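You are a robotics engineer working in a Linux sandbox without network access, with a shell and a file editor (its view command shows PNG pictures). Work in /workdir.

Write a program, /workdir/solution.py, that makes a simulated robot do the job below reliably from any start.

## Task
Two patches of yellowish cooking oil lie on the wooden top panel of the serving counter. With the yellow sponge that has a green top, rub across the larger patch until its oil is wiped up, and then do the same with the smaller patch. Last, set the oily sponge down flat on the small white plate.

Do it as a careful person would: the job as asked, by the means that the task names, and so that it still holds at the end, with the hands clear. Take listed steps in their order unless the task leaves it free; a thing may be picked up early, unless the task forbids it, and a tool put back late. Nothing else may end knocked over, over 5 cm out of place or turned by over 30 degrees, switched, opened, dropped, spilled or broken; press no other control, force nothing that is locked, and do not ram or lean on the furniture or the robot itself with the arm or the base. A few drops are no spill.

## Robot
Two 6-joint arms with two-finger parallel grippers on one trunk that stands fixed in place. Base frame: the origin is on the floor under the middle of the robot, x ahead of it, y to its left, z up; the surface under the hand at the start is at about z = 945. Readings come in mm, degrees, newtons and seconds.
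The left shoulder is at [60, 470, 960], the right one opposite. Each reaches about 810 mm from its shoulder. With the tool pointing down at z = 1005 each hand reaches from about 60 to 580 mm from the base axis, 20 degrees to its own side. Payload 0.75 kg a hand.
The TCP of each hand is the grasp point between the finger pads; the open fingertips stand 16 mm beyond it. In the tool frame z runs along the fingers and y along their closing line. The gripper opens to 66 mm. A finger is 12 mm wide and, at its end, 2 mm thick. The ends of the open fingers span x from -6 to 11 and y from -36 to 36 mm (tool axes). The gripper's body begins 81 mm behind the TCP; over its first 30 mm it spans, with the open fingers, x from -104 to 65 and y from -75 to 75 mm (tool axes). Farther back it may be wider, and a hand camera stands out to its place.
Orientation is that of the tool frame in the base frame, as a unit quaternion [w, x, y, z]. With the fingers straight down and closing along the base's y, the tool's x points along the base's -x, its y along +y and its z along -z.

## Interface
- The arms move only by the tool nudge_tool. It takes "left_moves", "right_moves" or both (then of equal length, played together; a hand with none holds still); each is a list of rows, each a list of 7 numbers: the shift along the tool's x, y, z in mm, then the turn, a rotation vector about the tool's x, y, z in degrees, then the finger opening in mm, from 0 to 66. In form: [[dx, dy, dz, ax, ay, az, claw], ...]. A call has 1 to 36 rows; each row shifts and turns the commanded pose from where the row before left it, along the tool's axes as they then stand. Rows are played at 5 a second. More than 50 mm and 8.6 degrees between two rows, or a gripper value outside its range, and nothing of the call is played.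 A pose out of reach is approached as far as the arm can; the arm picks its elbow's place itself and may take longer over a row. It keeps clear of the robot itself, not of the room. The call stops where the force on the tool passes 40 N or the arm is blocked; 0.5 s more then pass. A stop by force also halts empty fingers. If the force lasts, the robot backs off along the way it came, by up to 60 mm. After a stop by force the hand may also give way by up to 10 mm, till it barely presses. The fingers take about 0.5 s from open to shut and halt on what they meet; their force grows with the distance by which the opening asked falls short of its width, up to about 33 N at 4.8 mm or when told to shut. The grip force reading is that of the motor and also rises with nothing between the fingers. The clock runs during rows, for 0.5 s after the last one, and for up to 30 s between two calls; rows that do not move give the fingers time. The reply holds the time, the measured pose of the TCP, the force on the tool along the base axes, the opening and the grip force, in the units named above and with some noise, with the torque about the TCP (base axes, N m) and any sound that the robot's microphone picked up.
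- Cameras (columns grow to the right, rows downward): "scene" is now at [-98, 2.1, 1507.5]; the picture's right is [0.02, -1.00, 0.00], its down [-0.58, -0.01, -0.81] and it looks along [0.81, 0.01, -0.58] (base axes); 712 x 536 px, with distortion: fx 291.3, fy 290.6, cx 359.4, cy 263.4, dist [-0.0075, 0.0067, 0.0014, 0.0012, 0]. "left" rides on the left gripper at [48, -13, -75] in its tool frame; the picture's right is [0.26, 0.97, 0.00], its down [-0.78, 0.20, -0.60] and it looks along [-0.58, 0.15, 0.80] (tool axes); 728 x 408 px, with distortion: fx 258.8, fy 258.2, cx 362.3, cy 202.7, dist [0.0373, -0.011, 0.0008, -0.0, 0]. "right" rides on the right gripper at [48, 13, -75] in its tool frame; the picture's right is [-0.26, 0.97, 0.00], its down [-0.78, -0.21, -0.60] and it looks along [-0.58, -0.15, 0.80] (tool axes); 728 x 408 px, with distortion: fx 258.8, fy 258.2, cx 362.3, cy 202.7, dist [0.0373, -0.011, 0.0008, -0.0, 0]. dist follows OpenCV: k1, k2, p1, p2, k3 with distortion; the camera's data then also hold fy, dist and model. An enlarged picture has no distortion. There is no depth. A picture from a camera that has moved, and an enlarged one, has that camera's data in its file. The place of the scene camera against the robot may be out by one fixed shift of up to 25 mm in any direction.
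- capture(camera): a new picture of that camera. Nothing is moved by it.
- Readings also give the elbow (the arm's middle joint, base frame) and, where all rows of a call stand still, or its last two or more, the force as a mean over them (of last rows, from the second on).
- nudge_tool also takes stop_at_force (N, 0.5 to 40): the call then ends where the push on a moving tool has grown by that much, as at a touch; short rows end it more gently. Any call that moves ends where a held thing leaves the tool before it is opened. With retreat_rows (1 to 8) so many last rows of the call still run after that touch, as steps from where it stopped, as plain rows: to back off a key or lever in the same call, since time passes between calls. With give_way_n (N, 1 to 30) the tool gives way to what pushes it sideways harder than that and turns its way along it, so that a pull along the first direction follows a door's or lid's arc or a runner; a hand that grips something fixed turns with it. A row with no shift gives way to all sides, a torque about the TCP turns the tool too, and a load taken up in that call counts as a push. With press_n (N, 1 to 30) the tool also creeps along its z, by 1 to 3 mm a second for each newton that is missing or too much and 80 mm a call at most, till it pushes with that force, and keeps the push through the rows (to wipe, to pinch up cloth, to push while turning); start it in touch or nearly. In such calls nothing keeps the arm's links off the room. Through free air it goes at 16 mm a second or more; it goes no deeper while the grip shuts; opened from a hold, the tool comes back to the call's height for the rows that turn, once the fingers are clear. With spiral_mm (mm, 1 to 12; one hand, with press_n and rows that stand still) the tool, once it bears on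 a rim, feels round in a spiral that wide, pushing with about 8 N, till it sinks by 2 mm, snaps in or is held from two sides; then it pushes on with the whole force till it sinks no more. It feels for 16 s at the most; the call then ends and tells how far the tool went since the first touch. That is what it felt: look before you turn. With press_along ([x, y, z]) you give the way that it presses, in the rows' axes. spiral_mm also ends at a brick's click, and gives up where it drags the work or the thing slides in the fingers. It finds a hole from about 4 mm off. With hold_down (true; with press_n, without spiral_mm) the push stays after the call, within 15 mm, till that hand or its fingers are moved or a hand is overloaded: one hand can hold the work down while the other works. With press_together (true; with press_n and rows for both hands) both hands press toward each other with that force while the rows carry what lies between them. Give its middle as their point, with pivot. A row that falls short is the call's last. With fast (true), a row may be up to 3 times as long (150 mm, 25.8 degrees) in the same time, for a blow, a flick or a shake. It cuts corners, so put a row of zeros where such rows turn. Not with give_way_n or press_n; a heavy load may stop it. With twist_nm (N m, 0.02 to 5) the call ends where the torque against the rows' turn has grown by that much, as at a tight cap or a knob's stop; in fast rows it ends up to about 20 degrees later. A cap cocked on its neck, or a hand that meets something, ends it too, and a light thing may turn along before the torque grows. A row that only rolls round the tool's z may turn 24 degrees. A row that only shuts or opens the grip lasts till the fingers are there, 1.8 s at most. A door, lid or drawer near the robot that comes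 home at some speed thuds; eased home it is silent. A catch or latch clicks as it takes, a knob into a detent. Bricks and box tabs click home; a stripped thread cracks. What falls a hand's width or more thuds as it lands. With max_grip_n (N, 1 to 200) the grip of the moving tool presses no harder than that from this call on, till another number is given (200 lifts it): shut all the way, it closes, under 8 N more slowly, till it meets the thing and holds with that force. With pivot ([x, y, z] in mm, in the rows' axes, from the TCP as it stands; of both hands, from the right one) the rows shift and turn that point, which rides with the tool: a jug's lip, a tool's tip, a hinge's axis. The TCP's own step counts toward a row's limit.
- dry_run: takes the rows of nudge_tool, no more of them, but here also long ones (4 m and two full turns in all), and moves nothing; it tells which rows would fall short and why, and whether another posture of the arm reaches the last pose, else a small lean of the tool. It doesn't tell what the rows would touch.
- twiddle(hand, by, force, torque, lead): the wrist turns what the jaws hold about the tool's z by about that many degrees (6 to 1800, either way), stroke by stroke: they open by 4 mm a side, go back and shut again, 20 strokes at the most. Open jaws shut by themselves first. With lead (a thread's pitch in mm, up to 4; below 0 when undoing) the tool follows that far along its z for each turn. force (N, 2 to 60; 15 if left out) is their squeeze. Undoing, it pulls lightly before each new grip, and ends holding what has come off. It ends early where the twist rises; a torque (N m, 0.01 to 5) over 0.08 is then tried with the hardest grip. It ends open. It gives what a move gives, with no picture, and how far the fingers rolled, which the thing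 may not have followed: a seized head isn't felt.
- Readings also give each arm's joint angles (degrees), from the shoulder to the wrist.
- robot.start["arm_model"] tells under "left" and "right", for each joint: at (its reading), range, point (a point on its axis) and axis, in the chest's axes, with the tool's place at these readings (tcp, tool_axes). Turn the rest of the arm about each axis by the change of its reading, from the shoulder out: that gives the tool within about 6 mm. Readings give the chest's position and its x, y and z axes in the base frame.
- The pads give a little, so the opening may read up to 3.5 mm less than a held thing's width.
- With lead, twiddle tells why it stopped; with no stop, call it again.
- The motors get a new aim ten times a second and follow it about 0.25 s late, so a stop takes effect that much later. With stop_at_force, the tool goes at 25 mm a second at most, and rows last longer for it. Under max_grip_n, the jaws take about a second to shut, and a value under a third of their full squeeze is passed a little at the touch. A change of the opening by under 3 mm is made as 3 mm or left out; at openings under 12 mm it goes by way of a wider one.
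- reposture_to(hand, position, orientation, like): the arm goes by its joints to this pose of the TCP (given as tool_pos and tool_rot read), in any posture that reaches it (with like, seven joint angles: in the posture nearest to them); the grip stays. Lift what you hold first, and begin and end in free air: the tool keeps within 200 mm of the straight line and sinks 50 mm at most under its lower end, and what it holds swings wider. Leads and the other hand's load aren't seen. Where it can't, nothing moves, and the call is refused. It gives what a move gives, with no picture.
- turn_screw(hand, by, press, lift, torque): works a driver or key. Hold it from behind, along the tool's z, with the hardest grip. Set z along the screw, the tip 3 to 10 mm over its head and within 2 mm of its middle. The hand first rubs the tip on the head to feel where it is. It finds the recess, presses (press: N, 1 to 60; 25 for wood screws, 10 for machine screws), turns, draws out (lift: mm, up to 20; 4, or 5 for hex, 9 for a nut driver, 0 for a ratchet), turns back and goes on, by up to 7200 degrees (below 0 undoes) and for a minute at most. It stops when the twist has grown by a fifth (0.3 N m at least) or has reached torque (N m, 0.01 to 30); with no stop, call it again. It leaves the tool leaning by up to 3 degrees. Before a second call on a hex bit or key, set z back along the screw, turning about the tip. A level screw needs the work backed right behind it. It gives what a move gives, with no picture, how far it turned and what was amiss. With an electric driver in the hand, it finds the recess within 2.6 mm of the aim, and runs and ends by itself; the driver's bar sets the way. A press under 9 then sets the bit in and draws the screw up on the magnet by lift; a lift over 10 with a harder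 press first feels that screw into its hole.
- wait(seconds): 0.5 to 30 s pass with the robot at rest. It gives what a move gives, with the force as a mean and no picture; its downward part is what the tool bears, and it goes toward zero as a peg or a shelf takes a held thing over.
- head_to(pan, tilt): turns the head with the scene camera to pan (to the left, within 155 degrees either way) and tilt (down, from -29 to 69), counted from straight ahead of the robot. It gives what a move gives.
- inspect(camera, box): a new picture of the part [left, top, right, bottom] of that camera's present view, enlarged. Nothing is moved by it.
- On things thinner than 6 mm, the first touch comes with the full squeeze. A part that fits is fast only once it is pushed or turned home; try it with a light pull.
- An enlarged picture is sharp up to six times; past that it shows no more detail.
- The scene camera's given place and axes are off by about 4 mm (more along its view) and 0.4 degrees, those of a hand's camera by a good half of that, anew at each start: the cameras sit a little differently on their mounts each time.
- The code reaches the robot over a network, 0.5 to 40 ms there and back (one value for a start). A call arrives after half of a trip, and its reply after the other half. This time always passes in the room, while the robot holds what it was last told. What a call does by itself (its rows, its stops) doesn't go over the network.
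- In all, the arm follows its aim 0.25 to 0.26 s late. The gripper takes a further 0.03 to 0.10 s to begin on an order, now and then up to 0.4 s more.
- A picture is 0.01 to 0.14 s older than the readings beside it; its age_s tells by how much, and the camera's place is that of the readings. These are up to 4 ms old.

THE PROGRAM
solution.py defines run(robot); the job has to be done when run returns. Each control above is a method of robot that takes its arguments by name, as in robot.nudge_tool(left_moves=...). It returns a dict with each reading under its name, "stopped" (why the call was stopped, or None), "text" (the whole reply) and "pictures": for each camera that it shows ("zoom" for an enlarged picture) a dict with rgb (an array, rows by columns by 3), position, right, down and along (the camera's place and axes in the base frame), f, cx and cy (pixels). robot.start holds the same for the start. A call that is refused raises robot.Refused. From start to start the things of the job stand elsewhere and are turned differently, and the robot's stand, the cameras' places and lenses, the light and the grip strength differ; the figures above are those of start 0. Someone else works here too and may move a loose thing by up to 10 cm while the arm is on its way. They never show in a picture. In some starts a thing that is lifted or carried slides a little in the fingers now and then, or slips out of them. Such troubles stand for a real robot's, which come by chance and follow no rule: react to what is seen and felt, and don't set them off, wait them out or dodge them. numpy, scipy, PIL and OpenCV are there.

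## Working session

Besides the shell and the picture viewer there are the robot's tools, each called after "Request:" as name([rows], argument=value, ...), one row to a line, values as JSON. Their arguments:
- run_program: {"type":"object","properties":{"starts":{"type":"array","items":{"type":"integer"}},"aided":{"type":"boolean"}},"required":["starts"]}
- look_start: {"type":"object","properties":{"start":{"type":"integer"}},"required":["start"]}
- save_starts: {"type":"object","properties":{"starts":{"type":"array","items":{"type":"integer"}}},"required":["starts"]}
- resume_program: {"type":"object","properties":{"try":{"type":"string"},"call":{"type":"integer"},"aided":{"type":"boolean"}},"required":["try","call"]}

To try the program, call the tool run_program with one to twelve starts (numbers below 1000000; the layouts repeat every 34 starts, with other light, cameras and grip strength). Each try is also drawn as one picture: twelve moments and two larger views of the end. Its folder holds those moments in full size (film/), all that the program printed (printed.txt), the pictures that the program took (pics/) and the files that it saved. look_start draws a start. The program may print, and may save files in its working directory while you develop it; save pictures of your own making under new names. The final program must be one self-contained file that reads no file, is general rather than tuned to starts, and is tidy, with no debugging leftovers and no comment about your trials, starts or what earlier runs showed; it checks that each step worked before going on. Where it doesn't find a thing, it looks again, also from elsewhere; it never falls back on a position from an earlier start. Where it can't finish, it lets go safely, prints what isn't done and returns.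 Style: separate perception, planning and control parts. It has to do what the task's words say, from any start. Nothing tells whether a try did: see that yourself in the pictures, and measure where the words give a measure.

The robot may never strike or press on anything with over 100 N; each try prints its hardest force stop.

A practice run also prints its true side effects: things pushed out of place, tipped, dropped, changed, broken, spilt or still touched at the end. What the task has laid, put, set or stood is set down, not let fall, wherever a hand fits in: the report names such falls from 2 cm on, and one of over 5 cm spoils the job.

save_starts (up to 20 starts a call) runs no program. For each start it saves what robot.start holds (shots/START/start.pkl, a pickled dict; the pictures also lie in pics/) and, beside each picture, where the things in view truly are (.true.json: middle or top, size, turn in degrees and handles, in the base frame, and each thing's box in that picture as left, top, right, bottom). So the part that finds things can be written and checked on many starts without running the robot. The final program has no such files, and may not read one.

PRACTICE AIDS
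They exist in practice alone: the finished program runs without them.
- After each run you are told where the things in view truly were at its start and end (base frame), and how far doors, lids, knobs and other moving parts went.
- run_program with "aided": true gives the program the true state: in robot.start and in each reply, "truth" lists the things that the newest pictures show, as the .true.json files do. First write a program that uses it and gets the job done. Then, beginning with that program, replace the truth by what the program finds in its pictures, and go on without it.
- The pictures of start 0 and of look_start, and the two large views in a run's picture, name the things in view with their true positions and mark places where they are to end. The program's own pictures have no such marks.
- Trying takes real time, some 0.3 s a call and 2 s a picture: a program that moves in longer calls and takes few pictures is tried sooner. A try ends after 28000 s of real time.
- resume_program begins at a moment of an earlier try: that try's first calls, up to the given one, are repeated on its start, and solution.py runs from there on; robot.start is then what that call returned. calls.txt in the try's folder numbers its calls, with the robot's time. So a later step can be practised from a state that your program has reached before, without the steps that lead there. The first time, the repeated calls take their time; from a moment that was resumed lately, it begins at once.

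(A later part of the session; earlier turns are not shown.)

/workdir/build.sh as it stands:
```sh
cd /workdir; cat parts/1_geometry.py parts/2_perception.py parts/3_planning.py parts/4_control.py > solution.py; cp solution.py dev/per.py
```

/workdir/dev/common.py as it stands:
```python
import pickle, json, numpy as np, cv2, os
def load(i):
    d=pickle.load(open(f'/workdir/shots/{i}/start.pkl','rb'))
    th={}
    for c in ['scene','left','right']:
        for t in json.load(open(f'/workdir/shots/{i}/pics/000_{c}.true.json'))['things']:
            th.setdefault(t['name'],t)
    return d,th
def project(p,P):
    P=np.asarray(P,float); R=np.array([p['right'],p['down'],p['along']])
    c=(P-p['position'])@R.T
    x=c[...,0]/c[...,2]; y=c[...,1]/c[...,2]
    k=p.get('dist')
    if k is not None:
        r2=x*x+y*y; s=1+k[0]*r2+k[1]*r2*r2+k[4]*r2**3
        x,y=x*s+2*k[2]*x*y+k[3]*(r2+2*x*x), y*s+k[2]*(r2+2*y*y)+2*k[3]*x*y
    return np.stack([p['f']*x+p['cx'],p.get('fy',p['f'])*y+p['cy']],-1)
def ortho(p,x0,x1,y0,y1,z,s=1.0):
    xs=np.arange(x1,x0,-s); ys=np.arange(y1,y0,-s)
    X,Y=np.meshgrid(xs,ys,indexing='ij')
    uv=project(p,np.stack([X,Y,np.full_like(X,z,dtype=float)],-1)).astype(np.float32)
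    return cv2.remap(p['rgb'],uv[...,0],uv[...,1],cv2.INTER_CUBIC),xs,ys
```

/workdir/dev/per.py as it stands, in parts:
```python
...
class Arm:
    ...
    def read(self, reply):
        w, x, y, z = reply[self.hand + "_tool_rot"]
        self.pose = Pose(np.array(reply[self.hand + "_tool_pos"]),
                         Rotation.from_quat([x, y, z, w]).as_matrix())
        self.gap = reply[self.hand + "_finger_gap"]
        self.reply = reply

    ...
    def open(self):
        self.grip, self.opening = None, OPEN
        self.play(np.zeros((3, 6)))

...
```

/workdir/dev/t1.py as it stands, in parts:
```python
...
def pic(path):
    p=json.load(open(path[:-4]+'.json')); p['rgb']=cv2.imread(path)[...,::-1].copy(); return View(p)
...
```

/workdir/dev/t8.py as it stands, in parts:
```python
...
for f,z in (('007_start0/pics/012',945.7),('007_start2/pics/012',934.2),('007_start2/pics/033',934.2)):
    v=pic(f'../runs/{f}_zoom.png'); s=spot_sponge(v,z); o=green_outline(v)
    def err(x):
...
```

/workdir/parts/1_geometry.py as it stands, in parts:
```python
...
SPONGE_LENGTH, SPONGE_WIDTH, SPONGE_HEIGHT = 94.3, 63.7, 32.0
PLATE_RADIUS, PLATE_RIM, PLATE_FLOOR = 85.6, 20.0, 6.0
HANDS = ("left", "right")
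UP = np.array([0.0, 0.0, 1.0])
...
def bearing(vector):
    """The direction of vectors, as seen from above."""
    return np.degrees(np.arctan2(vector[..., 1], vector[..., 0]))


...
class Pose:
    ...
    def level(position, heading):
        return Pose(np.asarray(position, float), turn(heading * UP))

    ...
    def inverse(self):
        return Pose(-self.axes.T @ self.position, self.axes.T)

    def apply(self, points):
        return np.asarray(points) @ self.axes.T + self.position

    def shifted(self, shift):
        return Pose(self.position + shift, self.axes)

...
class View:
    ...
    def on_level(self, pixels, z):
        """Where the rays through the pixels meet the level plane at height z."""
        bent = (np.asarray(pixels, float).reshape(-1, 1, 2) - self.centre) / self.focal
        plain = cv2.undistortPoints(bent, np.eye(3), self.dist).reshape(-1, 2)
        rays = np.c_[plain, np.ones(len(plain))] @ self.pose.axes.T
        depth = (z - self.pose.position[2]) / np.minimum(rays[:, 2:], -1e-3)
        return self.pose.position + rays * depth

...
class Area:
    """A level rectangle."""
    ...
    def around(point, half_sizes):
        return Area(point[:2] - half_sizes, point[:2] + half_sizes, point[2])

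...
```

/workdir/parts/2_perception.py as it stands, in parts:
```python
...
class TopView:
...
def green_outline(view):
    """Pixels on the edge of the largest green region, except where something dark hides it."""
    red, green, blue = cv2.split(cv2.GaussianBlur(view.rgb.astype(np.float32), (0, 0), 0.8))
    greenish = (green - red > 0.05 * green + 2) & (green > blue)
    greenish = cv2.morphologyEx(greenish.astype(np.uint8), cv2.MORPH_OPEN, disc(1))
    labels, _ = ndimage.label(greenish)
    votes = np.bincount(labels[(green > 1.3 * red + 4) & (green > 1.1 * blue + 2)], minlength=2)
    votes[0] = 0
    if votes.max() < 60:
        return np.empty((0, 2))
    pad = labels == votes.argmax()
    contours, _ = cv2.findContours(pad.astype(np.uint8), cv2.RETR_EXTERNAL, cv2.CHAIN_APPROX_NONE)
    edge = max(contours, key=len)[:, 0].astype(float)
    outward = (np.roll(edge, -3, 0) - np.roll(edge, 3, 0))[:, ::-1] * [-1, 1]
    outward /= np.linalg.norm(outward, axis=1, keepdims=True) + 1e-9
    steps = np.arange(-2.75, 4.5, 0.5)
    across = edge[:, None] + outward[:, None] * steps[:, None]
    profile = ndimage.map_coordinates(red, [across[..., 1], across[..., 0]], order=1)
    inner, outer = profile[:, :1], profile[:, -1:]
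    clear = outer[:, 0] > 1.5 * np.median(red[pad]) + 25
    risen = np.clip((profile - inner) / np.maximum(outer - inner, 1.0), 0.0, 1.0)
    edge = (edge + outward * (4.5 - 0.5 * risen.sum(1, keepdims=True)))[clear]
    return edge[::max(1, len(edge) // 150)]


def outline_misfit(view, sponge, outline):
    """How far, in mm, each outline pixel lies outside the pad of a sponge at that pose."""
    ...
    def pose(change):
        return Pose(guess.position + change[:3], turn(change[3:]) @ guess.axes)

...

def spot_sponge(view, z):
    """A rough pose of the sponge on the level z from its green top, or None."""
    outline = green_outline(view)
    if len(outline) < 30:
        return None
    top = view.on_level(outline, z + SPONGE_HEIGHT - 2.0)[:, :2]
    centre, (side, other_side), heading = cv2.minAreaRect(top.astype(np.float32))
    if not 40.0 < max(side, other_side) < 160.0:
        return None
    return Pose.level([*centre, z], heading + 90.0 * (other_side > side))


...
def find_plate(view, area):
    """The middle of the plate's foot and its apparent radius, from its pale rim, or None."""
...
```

Request:
run_program(starts=[0,1,2,7], aided=true)

```text
start 0: the program ran to its end; ended at 340 s after 331 calls; force stops 0; side effects: none; picture: runs/012_start0/film.png
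truly, at the start (base frame, mm): sponge middle [356.0, 199.0, 961.0]; small tea plate middle [543.0, -51.0, 955.0], turned -113.0 degrees; nail brush middle [500.0, -300.0, 962.0], turned -90.0 degrees
truly, at the end (base frame, mm): sponge middle [530.0, -30.0, 970.0]; small tea plate middle [540.0, -49.0, 955.0], turned -116.0 degrees; nail brush middle [500.0, -300.0, 962.0], turned -90.0 degrees
 e [ 0.7 17. ] [0.1 0.2 0.1] 1.4
DBG  d [0.  6.8] [-0.1  0.3  0.2] 3.5
trying again: the hand camera doesn't see the sponge where it should be
DBG plan Pick(grip=Grip(hand='left', tilt=45.0), heading=np.float64(-47.09830254838954), for_relay=False) [542.7 -37.3 957.1] 132.9 [543.9 -45.4 943.2]
DBG gauge [  7.5   3.6 -13.7] [ 0.3  1.9 -1.2] 17
DBG plan Pick(grip=Grip(hand='left', tilt=45.0), heading=np.float64(-47.09830254838954), for_relay=False) [542.7 -37.3 957.1] 132.9 [543.9 -45.4 943.2]
DBG  h 46.0 [-1.5 47.1] [-0.3 -0.8  0.4]
DBG  h 37.0 [-2.3 36. ] [0.3 0.3 0. ]
DBG  h 30.0 [-0.5 31.2] [ 0.1  0.2 -0.1]
DBG  e [ 0.1 24.8] [-0.  -0.  -0.1] 0.7
DBG  e [ 0.3 22. ] [ 0.1 -0.1 -0.1] 0.7
DBG  e [ 0.4 20.9] [0.1 0.  0.1] 1.1
DBG  e [ 0.5 16.7] [0.1 0.1 0.1] 1.1
DBG  d [0.3 7.1] [0.3 0.  1.2] 3.5
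trying again: the hand camera doesn't see the sponge where it should be
DBG plan Pick(grip=Grip(hand='left', tilt=45.0), heading=np.float64(-47.14365013847839), for_relay=False) [542.7 -37.3 957.2] 132.9 [543.7 -45.4 943.2]
DBG gauge [  7.9   3.6 -13.6] [ 0.3  1.9 -1.2] 20
DBG plan Pick(grip=Grip(hand='left', tilt=45.0), heading=np.float64(-47.14365013847839), for_relay=False) [542.7 -37.3 957.2] 132.9 [543.7 -45.4 943.2]
DBG  h 46.0 [-3.5 46.7] [ 0.  -0.6  0.2]
DBG  h 37.0 [ 0.2 36.2] [0.1 0.1 0.2]
DBG  h 30.0 [ 1.5 29.8] [-0.2  0.4 -0.2]
DBG  e [-0.6 29.5] [0. 0. 0.] 0.5
DBG  e [-0.6 27.2] [-0.  0. -0.] 0.4
DBG  e [-0.5 24.4] [0.1 0.1 0. ] 0.6
DBG  e [-0.5 21. ] [0.1 0.2 0. ] 1.3
DBG  e [-0.4 18.8] [0.1 0.1 0.1] 1.2
DBG  e [-0.3 15. ] [0.  0.1 0.1] 1.1
DBG  d [-0.2  5.4] [0.2 0.5 0.6] 2.8
trying again: the hand camera doesn't see the sponge where it should be
DBG plan Pick(grip=Grip(hand='left', tilt=45.0), heading=np.float64(-54.993936197933465), for_relay=False) [524.8 -24.6 958.6] 125.0 [543.7 -44.9 943.2]
DBG gauge [  5.5   2.3 -10.9] [ 0.3  5.9 -1.7] 23
DBG plan Pick(grip=Grip(hand='left', tilt=45.0), heading=np.float64(-54.993936197933465), for_relay=False) [524.8 -24.6 958.6] 125.0 [543.7 -44.9 943.2]
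DBG  h 46.0 [ 0.5 48.9] [-0.2 -0.6  0.1]
DBG  h 37.0 [-1.1 35.5] [0.1 0.3 0.1]
DBG  h 30.0 [-0.6 31.2] [-0.   0.2  0.1]
DBG  e [ 0.  25.4] [ 0.1 -0.   0. ] 0.6
DBG  e [ 0.4 22.9] [ 0.   0.  -0.1] 0.5
DBG  e [ 0.4 20.4] [ 0.1  0.1 -0. ] 0.7
DBG  e [ 0.  16.9] [ 0.   0.2 -0.1] 1.5
DBG  d [-0.2  8.8] [-0.1  0.7 -0.5] 3.1
trying again: the hand camera doesn't see the sponge where it should be
Stopped: too many setbacks. Not done: set the sponge down on the plate.

start 1: the program ran to its end; ended at 223 s after 188 calls; force stops 0; side effects: none; picture: runs/012_start1/film.png
truly, at the start (base frame, mm): sponge middle [394.0, 71.0, 961.0]; small tea plate middle [513.0, -249.0, 955.0], turned 110.0 degrees; nail brush middle [500.0, -450.0, 962.0], turned -90.0 degrees
truly, at the end (base frame, mm): sponge middle [519.0, -251.0, 967.0]; small tea plate middle [513.0, -249.0, 955.0], turned 110.0 degrees; nail brush middle [500.0, -450.0, 962.0], turned -90.0 degrees
7 [([336.0, 10.0, 986.0], 1004.0)]
DBG 88.7 touch 5.0 off [1.6 0.2 5. ] [ 288.4 -112.3  971.7] F [0.8, 0.4, 10.0] gap 32.0 [([290.0, -111.0, 961.0], 978.0)]
DBG 97.1 swept 425 96 [ 6.6 -4.   2.5] [ 293.1 -116.3  969.2] F [4.4, -2.9, 7.5] gap 32.1 [([297.0, -115.0, 961.0], 978.0)]
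DBG 107.6 touch 4.7 off [ 0.1 -0.2  4.7] [295.7 -99.4 971.4] F [2.0, 1.1, 9.3] gap 32.0 [([298.0, -97.0, 961.0], 978.0)]
DBG 116.0 swept 441 99 [ 5.5 -4.2  2.1] [ 301.  -103.2  968.8] F [-1.1, -10.7, 1.5] gap 32.1 [([304.0, -102.0, 961.0], 978.0)]
DBG 126.0 touch 4.9 off [1.3 1.1 4.9] [ 279.  -124.7  971.6] F [0.3, 1.3, 9.1] gap 32.0 [([281.0, -122.0, 961.0], 978.0)]
DBG 134.4 swept 409 94 [ 8.  -1.1  2.8] [ 285.5 -126.8  969.5] F [-0.5, -7.1, 3.3] gap 32.0 [([289.0, -125.0, 961.0], 978.0)]
DBG aside [126. -25.   0.]
DBG left 0 0
done: wipe up the larger patch
DBG 148.4 touch 4.3 off [0.9 0.9 4.3] [ 306.7 -257.8  971. ] F [-0.4, 0.4, 9.8] gap 32.0 [([310.0, -256.0, 961.0], 978.0)]
DBG 156.8 swept 327 73 [ 4.8 -3.7  0.7] [ 310.4 -262.2  967.4] F [2.5, -6.3, 4.5] gap 32.2 [([315.0, -261.0, 961.0], 978.0)]
DBG 166.4 touch 4.2 off [ 0.8 -0.2  4.2] [ 319.5 -248.8  970.9] F [0.9, -0.5, 10.0] gap 32.0 [([322.0, -247.0, 961.0], 978.0)]
DBG 174.8 swept 343 76 [ 2.7 -3.6  1.8] [ 321.3 -252.   968.5] F [6.3, 0.0, 6.2] gap 32.0 [([325.0, -251.0, 961.0], 978.0)]
DBG 184.8 touch 3.7 off [1.1 2.5 3.7] [ 294.6 -266.   970.4] F [0.5, 1.2, 8.2] gap 32.0 [([298.0, -264.0, 961.0], 978.0)]
DBG 193.2 swept 311 71 [ 4.3 -1.1  2.6] [ 297.8 -269.4  969.3] F [0.9, -5.0, 2.3] gap 31.9 [([302.0, -268.0, 961.0], 978.0)]
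DBG aside [ 72. -84.   0.]
DBG left 0 0
done: wipe up the smaller patch
DBG check [-0.4  0.   0. ]
DBG 207.8 touch 1.5 off [1.1 1.1 1.5] [ 516.2 -252.5  974.2] F [2.2, 1.5, 5.9] gap 32.2 [([519.0, -251.0, 967.0], 984.0)]
DBG check [-0.6  0.   0. ]
DBG  r [-0.1 -0.1  0. ] [0. 0. 0.] [ 0.   0.2 -0. ]
DBG  r [0.3 2.1 0.1] [ 0.1 -0.   0. ] [ 0.  1. -0.]
DBG  r [ 0.3  5.1 -0. ] [ 0.2 -0.   0. ] [ 0.1  1.3 -0. ]
DBG  r [ 0.2 10.9  0.2] [0.  0.1 0. ] [-0.1  1.3 -0. ]
DBG  r [ 0.1 14.2 -0.1] [-0.1  0.1  0. ] [-0.3  1.6 -0. ]
DBG  r [-0.2 16.1  0.1] [-0.2  0.1  0. ] [-0.3  1.9  0. ]
DBG  r [-0.4 21.3  0.1] [-0.4  0.1  0. ] [-0.5  2.   0. ]
DBG  r [-0.5 29.1  0. ] [-0.4  0.1  0. ] [-0.6  1.9  0. ]
DBG 218.0 released [ 511.7 -255.3 1006.3] F [-3.9, -1.5, -7.7] gap 65.9 [([519.0, -251.0, 967.0], 983.0)]
DBG final 6.312739816810535 0.4997118016459506 [-5.9  2.3 15.1]
done: set the sponge down on the plate

start 2: the program ran to its end; ended at 151 s after 126 calls; force stops 0; side effects: none; picture: runs/012_start2/film.png
truly, at the start (base frame, mm): sponge middle [395.0, 138.0, 961.0]; small tea plate middle [565.0, 62.0, 955.0], turned 119.0 degrees; nail brush middle [550.0, -350.0, 962.0], turned -90.0 degrees
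truly, at the end (base frame, mm): sponge middle [567.0, 58.0, 967.0]; small tea plate middle [565.0, 62.0, 955.0], turned 119.0 degrees; nail brush middle [550.0, -350.0, 962.0], turned -90.0 degrees
 37.0 [-0.9 37.1] [ 0.1  0.  -0.1]
DBG  h 30.0 [-0.3 29.3] [ 0.1  0.  -0.4]
DBG  e [-0.  25.9] [-0.  -0.   0.1] 0.3
DBG  e [ 0.2 23.6] [-0.1  0.   0.1] 0.5
DBG  e [-0.1 21. ] [-0.1 -0.1  0.1] 0.5
DBG  e [ 0.5 17.9] [-0.1 -0.1  0.1] 0.4
DBG  d [1.  7.2] [ 0.  -0.2  0.4] 0.5
DBG  d [-0.5 -0.3] [-0.2 -0.1  0.6] 0.3
DBG 28.7 closed [393.5 154.9 972.2] F [-4.6, 2.9, 3.0] gap 39.1 [([395.0, 137.0, 961.0], 977.0)]
DBG 31.2 lifted [ 390.2  172.6 1006.8] F [5.3, -3.5, -4.5] gap 32.4 [([392.0, 155.0, 991.0], 1010.0)]
DBG 42.6 touch -2.7 off [ 2.7 -5.5 -2.7] [410.1  -4.8 969.1] F [3.0, -3.4, 8.7] gap 32.7 [([415.0, -24.0, 962.0], 978.0)]
DBG 51.0 swept 600 87 [ -5.7 -11.7  -4.9] [401.9 -10.8 966.8] F [-2.7, -3.5, 5.8] gap 32.7 [([405.0, -31.0, 961.0], 979.0)]
DBG 64.5 touch -1.3 off [ 3.6 -3.2 -1.3] [420.1 -15.7 970.4] F [1.8, -0.9, 9.5] gap 32.2 [([425.0, -35.0, 962.0], 978.0)]
DBG 73.0 swept 616 89 [-3.1 -9.7 -3.6] [413.7 -22.  968.1] F [-4.8, 2.0, 6.1] gap 32.2 [([418.0, -43.0, 962.0], 979.0)]
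DBG 85.3 touch -1.4 off [ 4.7 -2.8 -1.4] [402.8  10.8 970.4] F [1.2, -2.6, 8.3] gap 32.2 [([408.0, -9.0, 962.0], 978.0)]
DBG 93.7 swept 584 85 [ -4.9 -10.4  -4.9] [393.7   3.4 967. ] F [-2.0, -5.7, 7.8] gap 32.2 [([398.0, -17.0, 961.0], 979.0)]
DBG aside [121.  48.   0.]
DBG left 0 0
done: wipe up the larger patch
DBG 108.5 touch -5.0 off [ 2.4 -2.6 -5. ] [ 406.7 -136.4  967. ] F [11.2, -20.3, 8.7] gap 32.4 [([410.0, -157.0, 961.0], 978.0)]
DBG 117.0 swept 710 70 [-5.2 -5.6 -2.2] [ 399.5 -139.2  969.8] F [-12.2, 16.0, -2.9] gap 32.2 [([402.0, -161.0, 962.0], 979.0)]
DBG aside [ 48. 131.   0.]
DBG left 0 0
done: wipe up the smaller patch
DBG check [-0.5 -0.1  0. ]
DBG 130.8 touch -2.8 off [ 0.5 -2.3 -2.8] [558.5  73.5 975.1] F [7.1, -4.8, 7.8] gap 32.2 [([568.0, 57.0, 968.0], 984.0)]
DBG check [-0.5 -0.1  0. ]
DBG  r [-0.4  1.2  0. ] [0. 0. 0.] [ 0.4  0.1 -0.4]
DBG  r [-0.3 -0.1  0.1] [0.  0.  0.6] [0.7 0.7 0.1]
DBG  r [-0.4 -2.2  0.3] [-0.1  0.2  0.6] [0.7 1.2 0.2]
DBG  r [-0.2 -0.1  0.1] [0.  0.1 1.1] [1.1 1.6 0.5]
DBG  r [-0.   6.4  0.1] [0.  0.1 1. ] [1.1 1.6 0.4]
DBG  r [-0.1 12.   0.1] [0.1 0.2 1. ] [1.1 1.6 0.5]
DBG  r [-0.2 18.5 -0.1] [0.  0.2 0.9] [1.  1.5 0.4]
DBG  r [-0.1 24.5  0.3] [0.  0.3 0.9] [1.  1.4 0.4]
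DBG  r [-0.2 30.6 -0. ] [0.  0.3 0.9] [1.  1.3 0.4]
DBG 142.4 released [ 541.9   86.8 1005.7] F [17.0, -12.7, -0.3] gap 66.0 [([567.0, 58.0, 967.0], 983.0)]
DBG final 9.94279378384919 0.7863350221272579 [-8.  -5.9 11.6]
done: set the sponge down on the plate

start 7: the program ran to its end; ended at 150 s after 121 calls; force stops 0; side effects: none; picture: runs/012_start7/film.png
truly, at the start (base frame, mm): sponge middle [479.0, 190.0, 961.0]; small tea plate middle [604.0, 16.0, 955.0], turned 16.0 degrees; nail brush middle [550.0, -350.0, 962.0], turned -90.0 degrees
truly, at the end (base frame, mm): sponge middle [621.0, 9.0, 970.0]; small tea plate middle [603.0, 16.0, 955.0], turned 17.0 degrees; nail brush middle [550.0, -350.0, 962.0], turned -90.0 degrees
 0.  -0.1]
DBG  e [ 0.3 24.9] [-0.  -0.  -0.1] 0.5
DBG  e [-0.4 23.4] [ 0.   0.  -0.1] 0.5
DBG  e [ 0.3 20.4] [ 0.  -0.  -0.1] 0.5
DBG  e [ 0.3 17.8] [ 0.1 -0.1 -0.2] 0.6
DBG  d [-0.2  8.6] [ 0.  -0.2 -0.3] 0.7
DBG  d [-0.4 -0.8] [ 0.1 -0.2 -0.1] 0.7
DBG 28.6 closed [466.1 170.9 980.5] F [0.8, -2.3, 5.4] gap 42.1 [([480.0, 190.0, 961.0], 978.0)]
DBG 31.2 lifted [ 448.7  169.2 1008.6] F [5.6, -8.6, -3.4] gap 35.6 [([462.0, 187.0, 986.0], 1004.0)]
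DBG 43.9 touch -4.4 off [ 2.9 -3.9 -4.4] [415.9 -23.1 968.9] F [1.8, -2.8, 9.0] gap 35.6 [([435.0, -22.0, 962.0], 978.0)]
DBG 52.4 swept 618 88 [-4.5 -8.8 -6.5] [408.8 -27.9 966.8] F [-4.1, -1.2, 7.1] gap 35.6 [([427.0, -28.0, 961.0], 979.0)]
DBG 65.7 touch -4.8 off [ 1.2 -5.  -4.8] [423.5 -37.4 968.6] F [1.8, -3.4, 8.3] gap 35.6 [([442.0, -37.0, 961.0], 978.0)]
DBG 74.1 swept 634 89 [-5.8 -9.3 -7.1] [416.6 -41.7 966.3] F [-0.3, -7.5, 6.5] gap 35.6 [([435.0, -42.0, 961.0], 979.0)]
DBG 86.9 touch -3.8 off [ 3.7 -3.7 -3.8] [407.5 -10.  969.5] F [1.4, -2.0, 8.1] gap 35.6 [([426.0, -9.0, 962.0], 978.0)]
DBG 95.4 swept 602 86 [-5.1 -9.2 -7.2] [398.9 -15.3 966.1] F [-0.5, -5.9, 7.5] gap 35.6 [([417.0, -15.0, 961.0], 979.0)]
DBG aside [124.  13.   0.]
DBG left 0 0
done: wipe up the larger patch
DBG 109.5 touch -8.9 off [-0.9 -1.8 -8.9] [ 408.3 -156.2  964.7] F [2.2, -3.6, 4.4] gap 35.6 [([424.0, -160.0, 961.0], 978.0)]
DBG 118.0 swept 729 70 [-9.6 -6.4 -8.4] [ 399.9 -160.6  965.2] F [2.7, -10.7, 4.3] gap 35.3 [([415.0, -165.0, 961.0], 979.0)]
DBG aside [ 74. 120.   0.]
DBG left 0 0
done: wipe up the smaller patch
DBG check [-0.1  0.3  0. ]
DBG 132.1 touch -7.6 off [ 0.3 -3.6 -7.6] [605.2   5.5 972. ] F [20.3, -17.4, 8.1] gap 35.6 [([623.0, 7.0, 968.0], 988.0)]
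DBG check [-0.8 -0.2  0. ]
DBG  r [-0.2 -2.3  0. ] [0. 0. 0.] [ 0.7  4.2 -0.9]
DBG  r [-0.8 -9.8 -0.4] [-0.   0.8 -0.1] [ 0.7  4.3 -0.8]
DBG  r [ 0.2 -9.2 -0.4] [0.4 0.6 1.5] [2.2 5.1 0.4]
DBG  r [ 0.6 -7.  -0.5] [0.5 0.9 1.8] [2.4 5.1 0.5]
DBG  r [ 0.8 -1.5 -1.5] [0.7 1.3 1.1] [ 2.1  4.8 -0.3]
DBG  r [ 0.6  5.8 -0.3] [0.2 0.9 0.8] [ 1.6  5.2 -0.2]
DBG  r [ 0.1 10.8 -0.3] [0.2 0.8 0.8] [ 1.5  5.3 -0.3]
DBG  r [ 0.1 17.8 -0.2] [0.2 1.1 0.7] [ 1.5  4.9 -0.3]
DBG  r [ 0.2 24.5  0.2] [0.2 1.2 0.8] [ 1.5  4.8 -0.4]
DBG  r [ 0.3 30.9  0. ] [0.3 1.1 0.8] [ 1.5  4.7 -0.4]
DBG 143.7 released [ 581.4   25.3 1007.5] F [18.3, -17.6, 0.1] gap 65.9 [([621.0, 9.0, 970.0], 989.0)]
DBG final 9.232435075470013 3.497404135613315 [ 5.2 -7.6 18. ]
done: set the sponge down on the plate
```

```bash
cd /workdir && grep -v "DBG  [hedr]" runs/012_start0/printed.txt | cut -c1-190 | sed -n 1,40p; grep -h "DBG plan" runs/012_start{1,2,7}/printed.txt | cut -c1-190; for s in 0 1 2 7; do ls runs/012_start$s/pics/*zoom.png | sed 's/.*\///;s/_zoom.png//' | tr '\n' ' '; echo; done
```

```text
DBG level 943.2022071704916 [(array([322.,  12., 943.]), np.float64(3200.0)), (array([ 332., -128.,  943.]), np.float64(1576.0))]
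DBG plan Pick(grip=Grip(hand='left', tilt=38.0), heading=np.float64(6.6705457360663445), for_relay=False) [352.5 200.6 948.2] 6.7 [546.7 -47.5 943.2]
DBG gauge [ 4.6 11.4 -8. ] [2.1 1.6 0.5] 2
DBG plan Pick(grip=Grip(hand='left', tilt=38.0), heading=np.float64(6.6705457360663445), for_relay=False) [352.5 200.6 948.2] 6.7 [546.7 -47.5 943.2]
DBG 27.7 closed [347.8 207.4 968.3] F [-1.5, 2.1, 2.2] gap 39.8 [([357.0, 200.0, 961.0], 978.0)]
DBG 30.3 lifted [333.1 206.3 996.8] F [0.6, -1.4, -6.7] gap 34.7 [([343.0, 199.0, 987.0], 1004.0)]
DBG 42.7 touch 3.1 off [ 4.8 -4.3  3.1] [368.7  53.2 966.4] F [2.8, -0.9, 9.4] gap 35.1 [([373.0, 36.0, 962.0], 978.0)]
DBG 51.2 swept 525 88 [ -2.3 -10.8   1. ] [361.8  46.9 964.3] F [-3.9, -0.4, 5.7] gap 35.1 [([365.0, 29.0, 961.0], 978.0)]
DBG 61.9 touch 3.9 off [ 3.8 -4.2  3.9] [376.8  40.1 967.2] F [2.1, -1.2, 9.6] gap 35.1 [([381.0, 22.0, 962.0], 978.0)]
DBG 70.3 swept 541 90 [-1.8 -9.4  1.2] [371.4  35.2 964.5] F [-0.1, -7.4, 8.2] gap 35.1 [([375.0, 17.0, 961.0], 978.0)]
DBG 82.3 touch 2.9 off [ 4.8 -4.8  2.9] [359.6  65.7 966.2] F [2.9, -1.8, 9.2] gap 35.1 [([364.0, 48.0, 961.0], 978.0)]
DBG 90.7 swept 509 86 [-0.1 -8.7  0.5] [354.8  61.9 963.8] F [-2.9, -3.4, 6.8] gap 35.1 [([358.0, 44.0, 961.0], 979.0)]
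DBG aside [122. -52.   0.]
DBG left 0 0
done: wipe up the larger patch
DBG 105.8 touch 1.0 off [ 1.4 -3.6  1. ] [368.4 -95.3 964.4] F [3.4, -4.3, 7.8] gap 35.5 [([371.0, -114.0, 961.0], 978.0)]
DBG 114.3 swept 652 70 [-8.8 -9.5  0.5] [ 358.7 -101.   963.9] F [-4.1, -1.3, 4.8] gap 35.1 [([360.0, -120.0, 961.0], 979.0)]
DBG 125.5 touch 1.5 off [ 0.4 -4.2  1.5] [ 374.7 -110.1  964.9] F [5.9, -10.6, 9.2] gap 35.1 [([377.0, -129.0, 961.0], 978.0)]
DBG 133.9 swept 668 71 [-7.2 -8.9  1.2] [ 367.5 -114.7  964.6] F [-3.7, 2.0, 4.4] gap 35.1 [([369.0, -134.0, 961.0], 978.0)]
DBG 147.2 touch 1.7 off [ 3.7 -4.6  1.7] [363.5 -81.7 965. ] F [1.4, -3.0, 10.3] gap 35.1 [([366.0, -101.0, 961.0], 978.0)]
DBG 155.6 swept 636 70 [ -8.2 -10.7  -1. ] [352.1 -87.6 962.3] F [0.7, -10.4, 10.5] gap 35.1 [([353.0, -107.0, 961.0], 979.0)]
DBG aside [104.  72.   0.]
DBG left 0 0
done: wipe up the smaller patch
DBG check [-0.5 -1.3  0. ]
DBG 171.0 touch -2.0 off [-1.   0.9 -2. ] [544.7 -27.7 967.4] F [7.2, -7.9, 8.1] gap 35.5 [([552.0, -44.0, 967.0], 985.0)]
DBG check [-0.3 -1.   0. ]
trying again: the hand camera doesn't see the sponge where it should be
DBG plan Pick(grip=Grip(hand='left', tilt=45.0), heading=np.float64(-46.40586959371831), for_relay=False) [543.6 -37.1 957.2] 133.6 [544.1 -45.8 943.2]
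DBG gauge [  7.9   3.8 -13.6] [ 0.4  1.9 -1.1] 5
DBG plan Pick(grip=Grip(hand='left', tilt=45.0), heading=np.float64(-46.40586959371831), for_relay=False) [543.6 -37.1 957.2] 133.6 [544.1 -45.8 943.2]
trying again: the hand camera doesn't see the sponge where it should be
DBG plan Pick(grip=Grip(hand='left', tilt=45.0), heading=np.float64(-46.89288940644593), for_relay=False) [543.  -37.5 957.1] 133.1 [544.1 -45.8 943.2]
DBG gauge [  8.2   3.5 -13.4] [ 0.3  1.8 -1.2] 8
DBG plan Pick(grip=Grip(hand='left', tilt=45.0), heading=np.float64(-46.89288940644593), for_relay=False) [543.  -37.5 957.1] 133.1 [544.1 -45.8 943.2]
trying again: the hand camera doesn't see the sponge where it should be
DBG plan Pick(grip=Grip(hand='left', tilt=45.0), heading=np.float64(-46.886433803310524), for_relay=False) [542.8 -37.5 957.2] 133.1 [544.2 -45.8 943.2]
DBG gauge [  8.4   3.7 -13.9] [ 0.3  2.  -1.2] 11
DBG plan Pick(grip=Grip(hand='left', tilt=45.0), heading=np.float64(-46.886433803310524), for_relay=False) [542.8 -37.5 957.2] 133.1 [544.2 -45.8 943.2]
trying again: the hand camera doesn't see the sponge where it should be
DBG plan Pick(grip=Grip(hand='left', tilt=38.0), heading=np.float64(3.3271407293599395), for_relay=True) [392.4  61.7 942.5] 3.3 [ 519.7 -259.9  931.7]
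DBG plan Pick(grip=Grip(hand='left', tilt=38.0), heading=np.float64(3.3271407293599395), for_relay=True) [392.4  61.7 942.5] 3.3 [ 519.7 -259.9  931.7]
DBG plan Pick(grip=Grip(hand='right', tilt=10.0), heading=np.float64(55.61500824353021), for_relay=False) [339.    4.  938.3] 55.6 [ 519.7 -259.9  931.7]
DBG plan Pick(grip=Grip(hand='right', tilt=10.0), heading=np.float64(55.61500824353021), for_relay=False) [339.    4.  938.3] 55.6 [ 519.7 -259.9  931.7]
DBG plan Pick(grip=Grip(hand='left', tilt=38.0), heading=np.float64(-79.30859878922843), for_relay=False) [410.2 147.2 930.9] 100.7 [581.6  72.7 930.4]
DBG plan Pick(grip=Grip(hand='left', tilt=38.0), heading=np.float64(-79.30859878922843), for_relay=False) [410.2 147.2 930.9] 100.7 [581.6  72.7 930.4]
DBG plan Pick(grip=Grip(hand='left', tilt=45.0), heading=np.float64(11.221219538293553), for_relay=False) [483.6 185.9 937.2] 11.2 [619.   13.9 929.4]
DBG plan Pick(grip=Grip(hand='left', tilt=45.0), heading=np.float64(11.221219538293553), for_relay=False) [483.6 185.9 937.2] 11.2 [619.   13.9 929.4]
007 008 009 010 011 012 013 014 015 018 043 087 088 130 131 134 139 149 150 151 152 155 181 182 183 184 187 213 214 215 216 219 242 243 244 245 249 274 275 276 277 280 303 304 305 306 310 337 338 339 340 343 
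007 008 009 010 011 012 013 014 015 019 044 080 081 082 083 087 109 148 149 184 185 187 194 216 217 218 
007 008 009 010 011 012 013 014 015 019 044 090 091 104 105 109 115 141 142 146 147 
007 008 009 010 011 012 013 014 015 018 043 088 089 102 103 107 113 139 140 141 
```

```bash
cd /workdir/dev && ls ../runs/012_start0/pics/*left.png | sed 's/.*\///;s/_left.png//' | tr '\n' ' '; cat > t10.py <<'E'
from t1 import *
import sys
ims=[]
for f in sys.argv[1:]:
    v=pic(f); o=green_outline(v); im=v.rgb[...,::-1].copy(); im=cv2.resize(im,None,fx=2,fy=2,interpolation=cv2.INTER_CUBIC)
    for p in o: cv2.circle(im,tuple(np.round(p*2+.5).astype(int)),1,(0,0,255),-1)
    c=(o.mean(0)*2).astype(int) if len(o) else np.array([700,400]); x=int(np.clip(c[0]-350,0,im.shape[1]-700)); y=int(np.clip(c[1]-220,0,im.shape[0]-440))
    ims.append(im[y:y+440,x:x+700])
while len(ims)%2: ims.append(ims[0]*0)
cv2.imwrite('v.png',np.vstack([np.hstack(ims[k:k+2]) for k in range(0,len(ims),2)]))
E
python3 t10.py ../runs/012_start0/pics/{146_left,178_left,134_zoom,139_zoom}.png ../runs/012_start1/pics/194_zoom.png ../runs/012_start7/pics/113_zoom.png
```

```text
000 017 021 023 025 027 029 031 034 036 038 143 145 154 157 159 161 163 166 168 170 172 174 176 186 189 191 193 195 197 200 202 204 206 208 218 221 223 225 227 229 231 234 236 238 248 251 253 255 257 259 261 263 265 267 269 279 282 284 286 288 291 293 295 297 299 309 312 314 316 318 320 322 324 326 328 330 332 342 345 347 349 351 353 355 357 359 361 Traceback (most recent call last):
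  File "/workdir/dev/t10.py", line 5, in <module>
    v=pic(f); o=green_outline(v); im=v.rgb[...,::-1].copy(); im=cv2.resize(im,None,fx=2,fy=2,interpolation=cv2.INTER_CUBIC)
  File "/workdir/dev/t1.py", line 5, in pic
    p=json.load(open(path[:-4]+'.json')); p['rgb']=cv2.imread(path)[...,::-1].copy(); return View(p)
                ~~~~^^^^^^^^^^^^^^^^^^^
FileNotFoundError: [Errno 2] No such file or directory: '../runs/012_start0/pics/146_left.json'
```

View /workdir/dev/v.png

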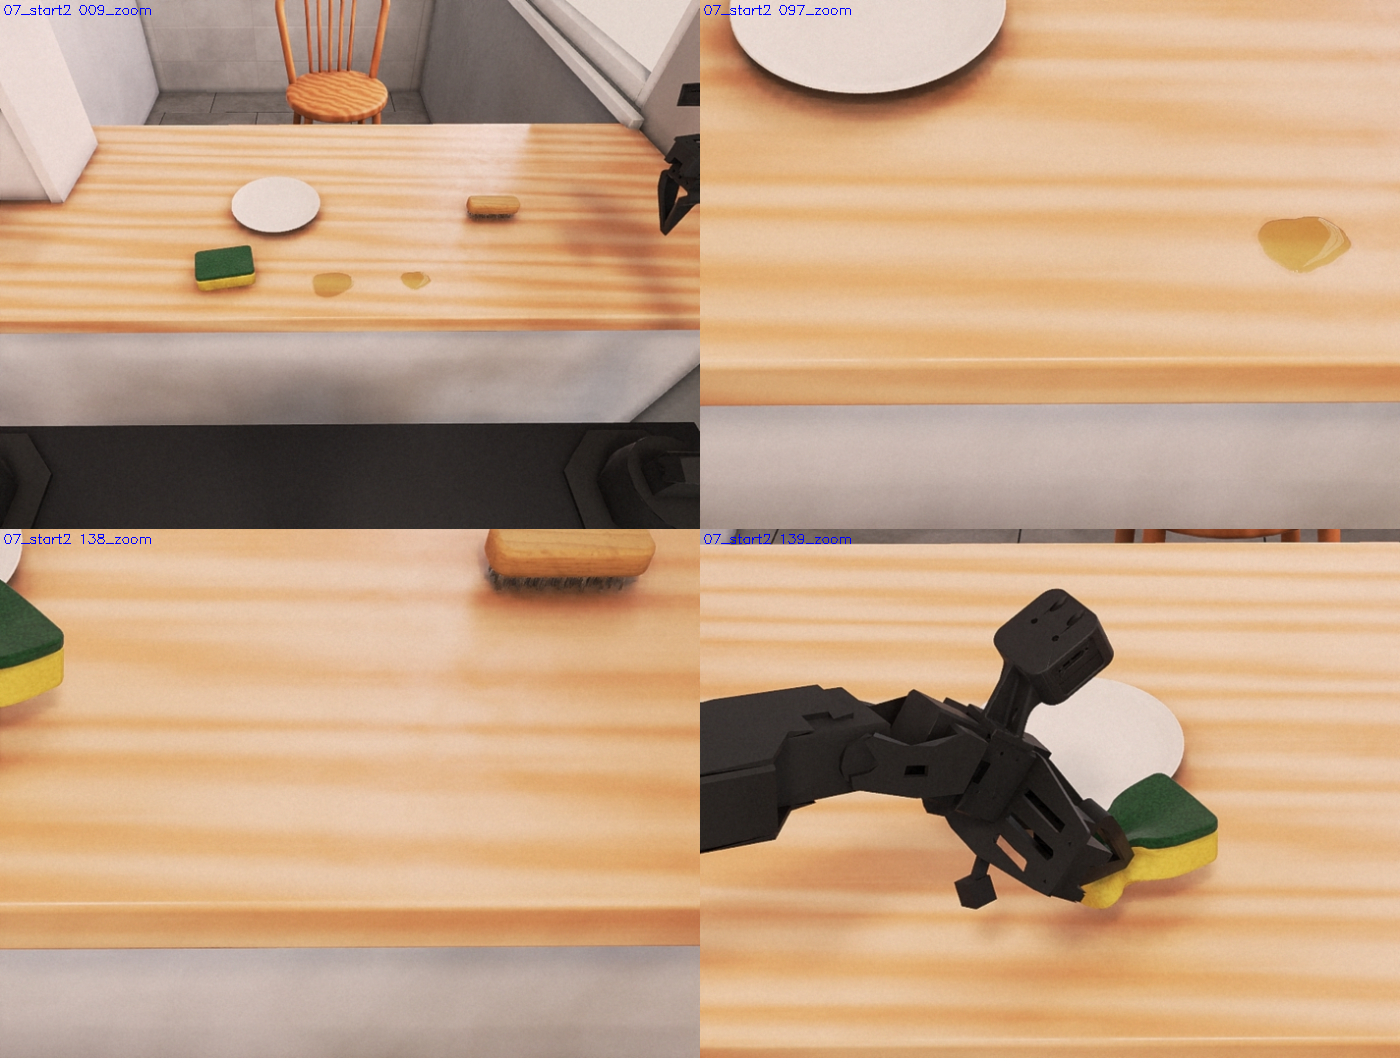

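```bash
cd /workdir/dev && python3 t10.py ../runs/012_start0/pics/{145_left,176_left,134_zoom,139_zoom}.png ../runs/012_start1/pics/194_zoom.png ../runs/012_start7/pics/113_zoom.png
```

```text
(no output)
```

View /workdir/dev/v.png

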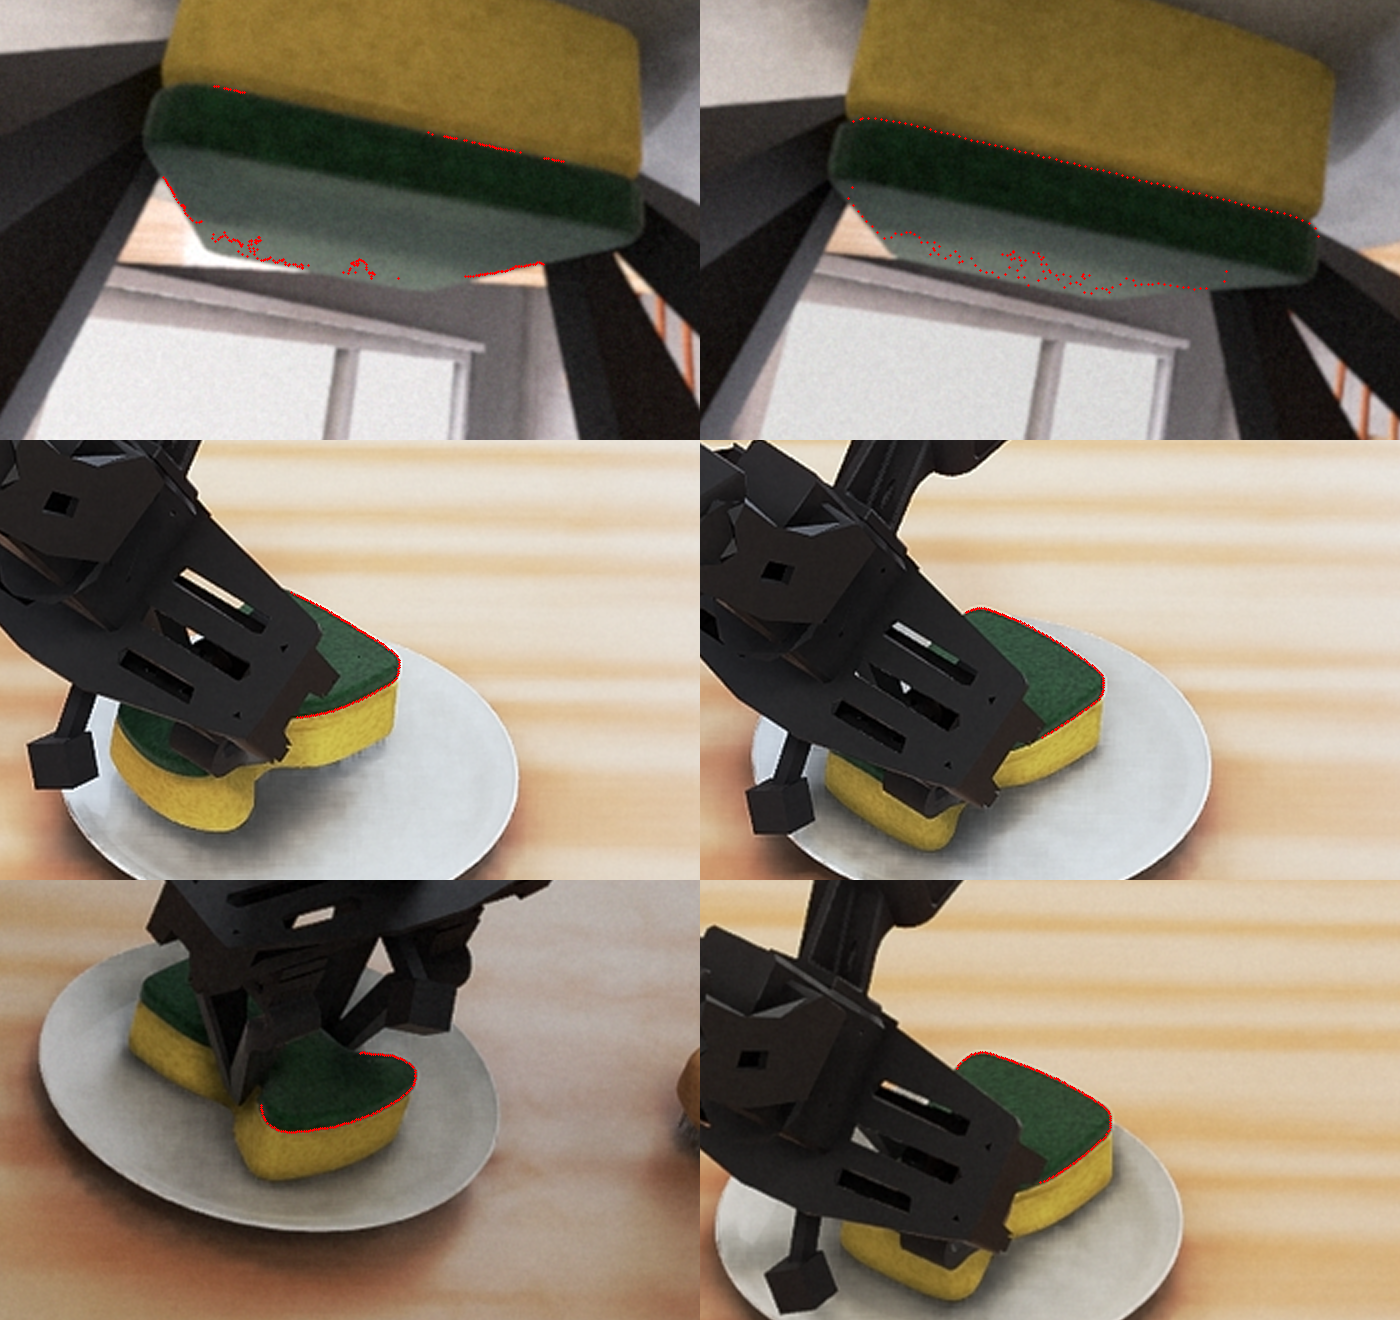

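```bash
cd /workdir && python3 - <<'E'
p='parts/2_perception.py'; s=open(p).read()
a=s.index("    profile = ndimage.map_coordinates(red"); b=s.index("    risen = np.clip(")
s=s[:a]+'''    profile, blues = (ndimage.map_coordinates(layer, [across[..., 1], across[..., 0]], order=1)
                      for layer in (red, blue))
    inner, outer = profile[:, :1], profile[:, -1:]
    clear = ((outer > 1.2 * inner + 25) & ((outer > 105) | (outer > blues[:, -1:] + 30)))[:, 0]
'''+s[b:]
s=s.replace('''def spot_sponge(''','''def fit_held_sponge(view, guess):
    """Where a squeezed sponge rests at the guess's height, from an end that shows, or None."""
    outline = green_outline(view)
    if len(outline) < 30:
        return None
    sponge = guess
    for from_end in (SPONGE_LENGTH, 24.0, 18.0):
        along = sponge.inverse().apply(view.on_level(outline, guess.position[2] + SPONGE_HEIGHT))
        ends = outline[np.abs(along[:, 0]) > SPONGE_LENGTH / 2 - from_end]
        if len(ends) < 20:
            return None
        fit = least_squares(lambda shift: np.r_[outline_misfit(
            view, sponge.shifted([*shift, 0.0]), ends), shift / 20.0], np.zeros(2), loss="soft_l1")
        sponge = sponge.shifted([*fit.x, 0.0])
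    firm = np.linalg.svd(fit.jac, compute_uv=False).min() > 1.5
    return sponge if firm and np.median(np.abs(fit.fun)) < 2.0 else None


def come_to_rest(view, sponge, z):
    """Slide a fitted pose along the line of sight until its lowest edge lies on the level z."""
    rise = np.abs(sponge.axes[2, :2]) @ [SPONGE_LENGTH / 2, SPONGE_WIDTH / 2]
    sight = sponge.apply(SPONGE_HEIGHT * UP) - view.pose.position
    return sponge.shifted(sight * (z + rise - sponge.position[2]) / sight[2])


def spot_sponge(''')
open(p,'w').write(s)
p='parts/1_geometry.py'; s=open(p).read()
s=s.replace("= 85.6, 20.0, 6.0","= 85.1, 20.0, 6.0")
open(p,'w').write(s)
E
sh build.sh; cd dev; cat > t11.py <<'E'
from t1 import *
np.set_printoptions(precision=1,suppress=True,linewidth=200)
for s,n,pl,z,sh,true in((0,139,(546,-47),946.5,470,(9,7)),(1,194,(516,-258),935,-470,(6,-2)),(2,115,(577,72),933.7,470,(3,-5)),(7,113,(615,14),932.7,470,(19,-9))):
    v=pic(f'../runs/012_start{s}/pics/{n}_zoom.png'); c=np.array([*pl,z]); p,r=find_plate(v,Area.around(c,130.))
    for d in((0,0),(15,0),(-15,10),(0,-15)):
        g=Pose.level(p+6*UP+[*d,0],bearing(p-[60,sh,0])); f=fit_held_sponge(v,g); print(s,true,f and (f.position-p)[:2])
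E
python3 t11.py; python3 t10.py ../runs/012_start0/pics/{145_left,176_left,206_left,174_left}.png
```

```text
0 (9, 7) [12.7  7.2]
0 (9, 7) [12.7  7.2]
0 (9, 7) [12.7  7.2]
0 (9, 7) [12.7  7.2]
1 (6, -2) [ 4.4 -1.2]
1 (6, -2) [ 4.4 -1.2]
1 (6, -2) [ 4.4 -1.2]
1 (6, -2) [ 4.4 -1.2]
2 (3, -5) [ 3.5 -5.4]
2 (3, -5) [ 3.5 -5.4]
2 (3, -5) [ 3.5 -5.4]
2 (3, -5) [ 3.5 -5.4]
7 (19, -9) [25.7 -7.8]
7 (19, -9) [25.7 -7.8]
7 (19, -9) [25.7 -7.8]
7 (19, -9) [25.7 -7.8]
```

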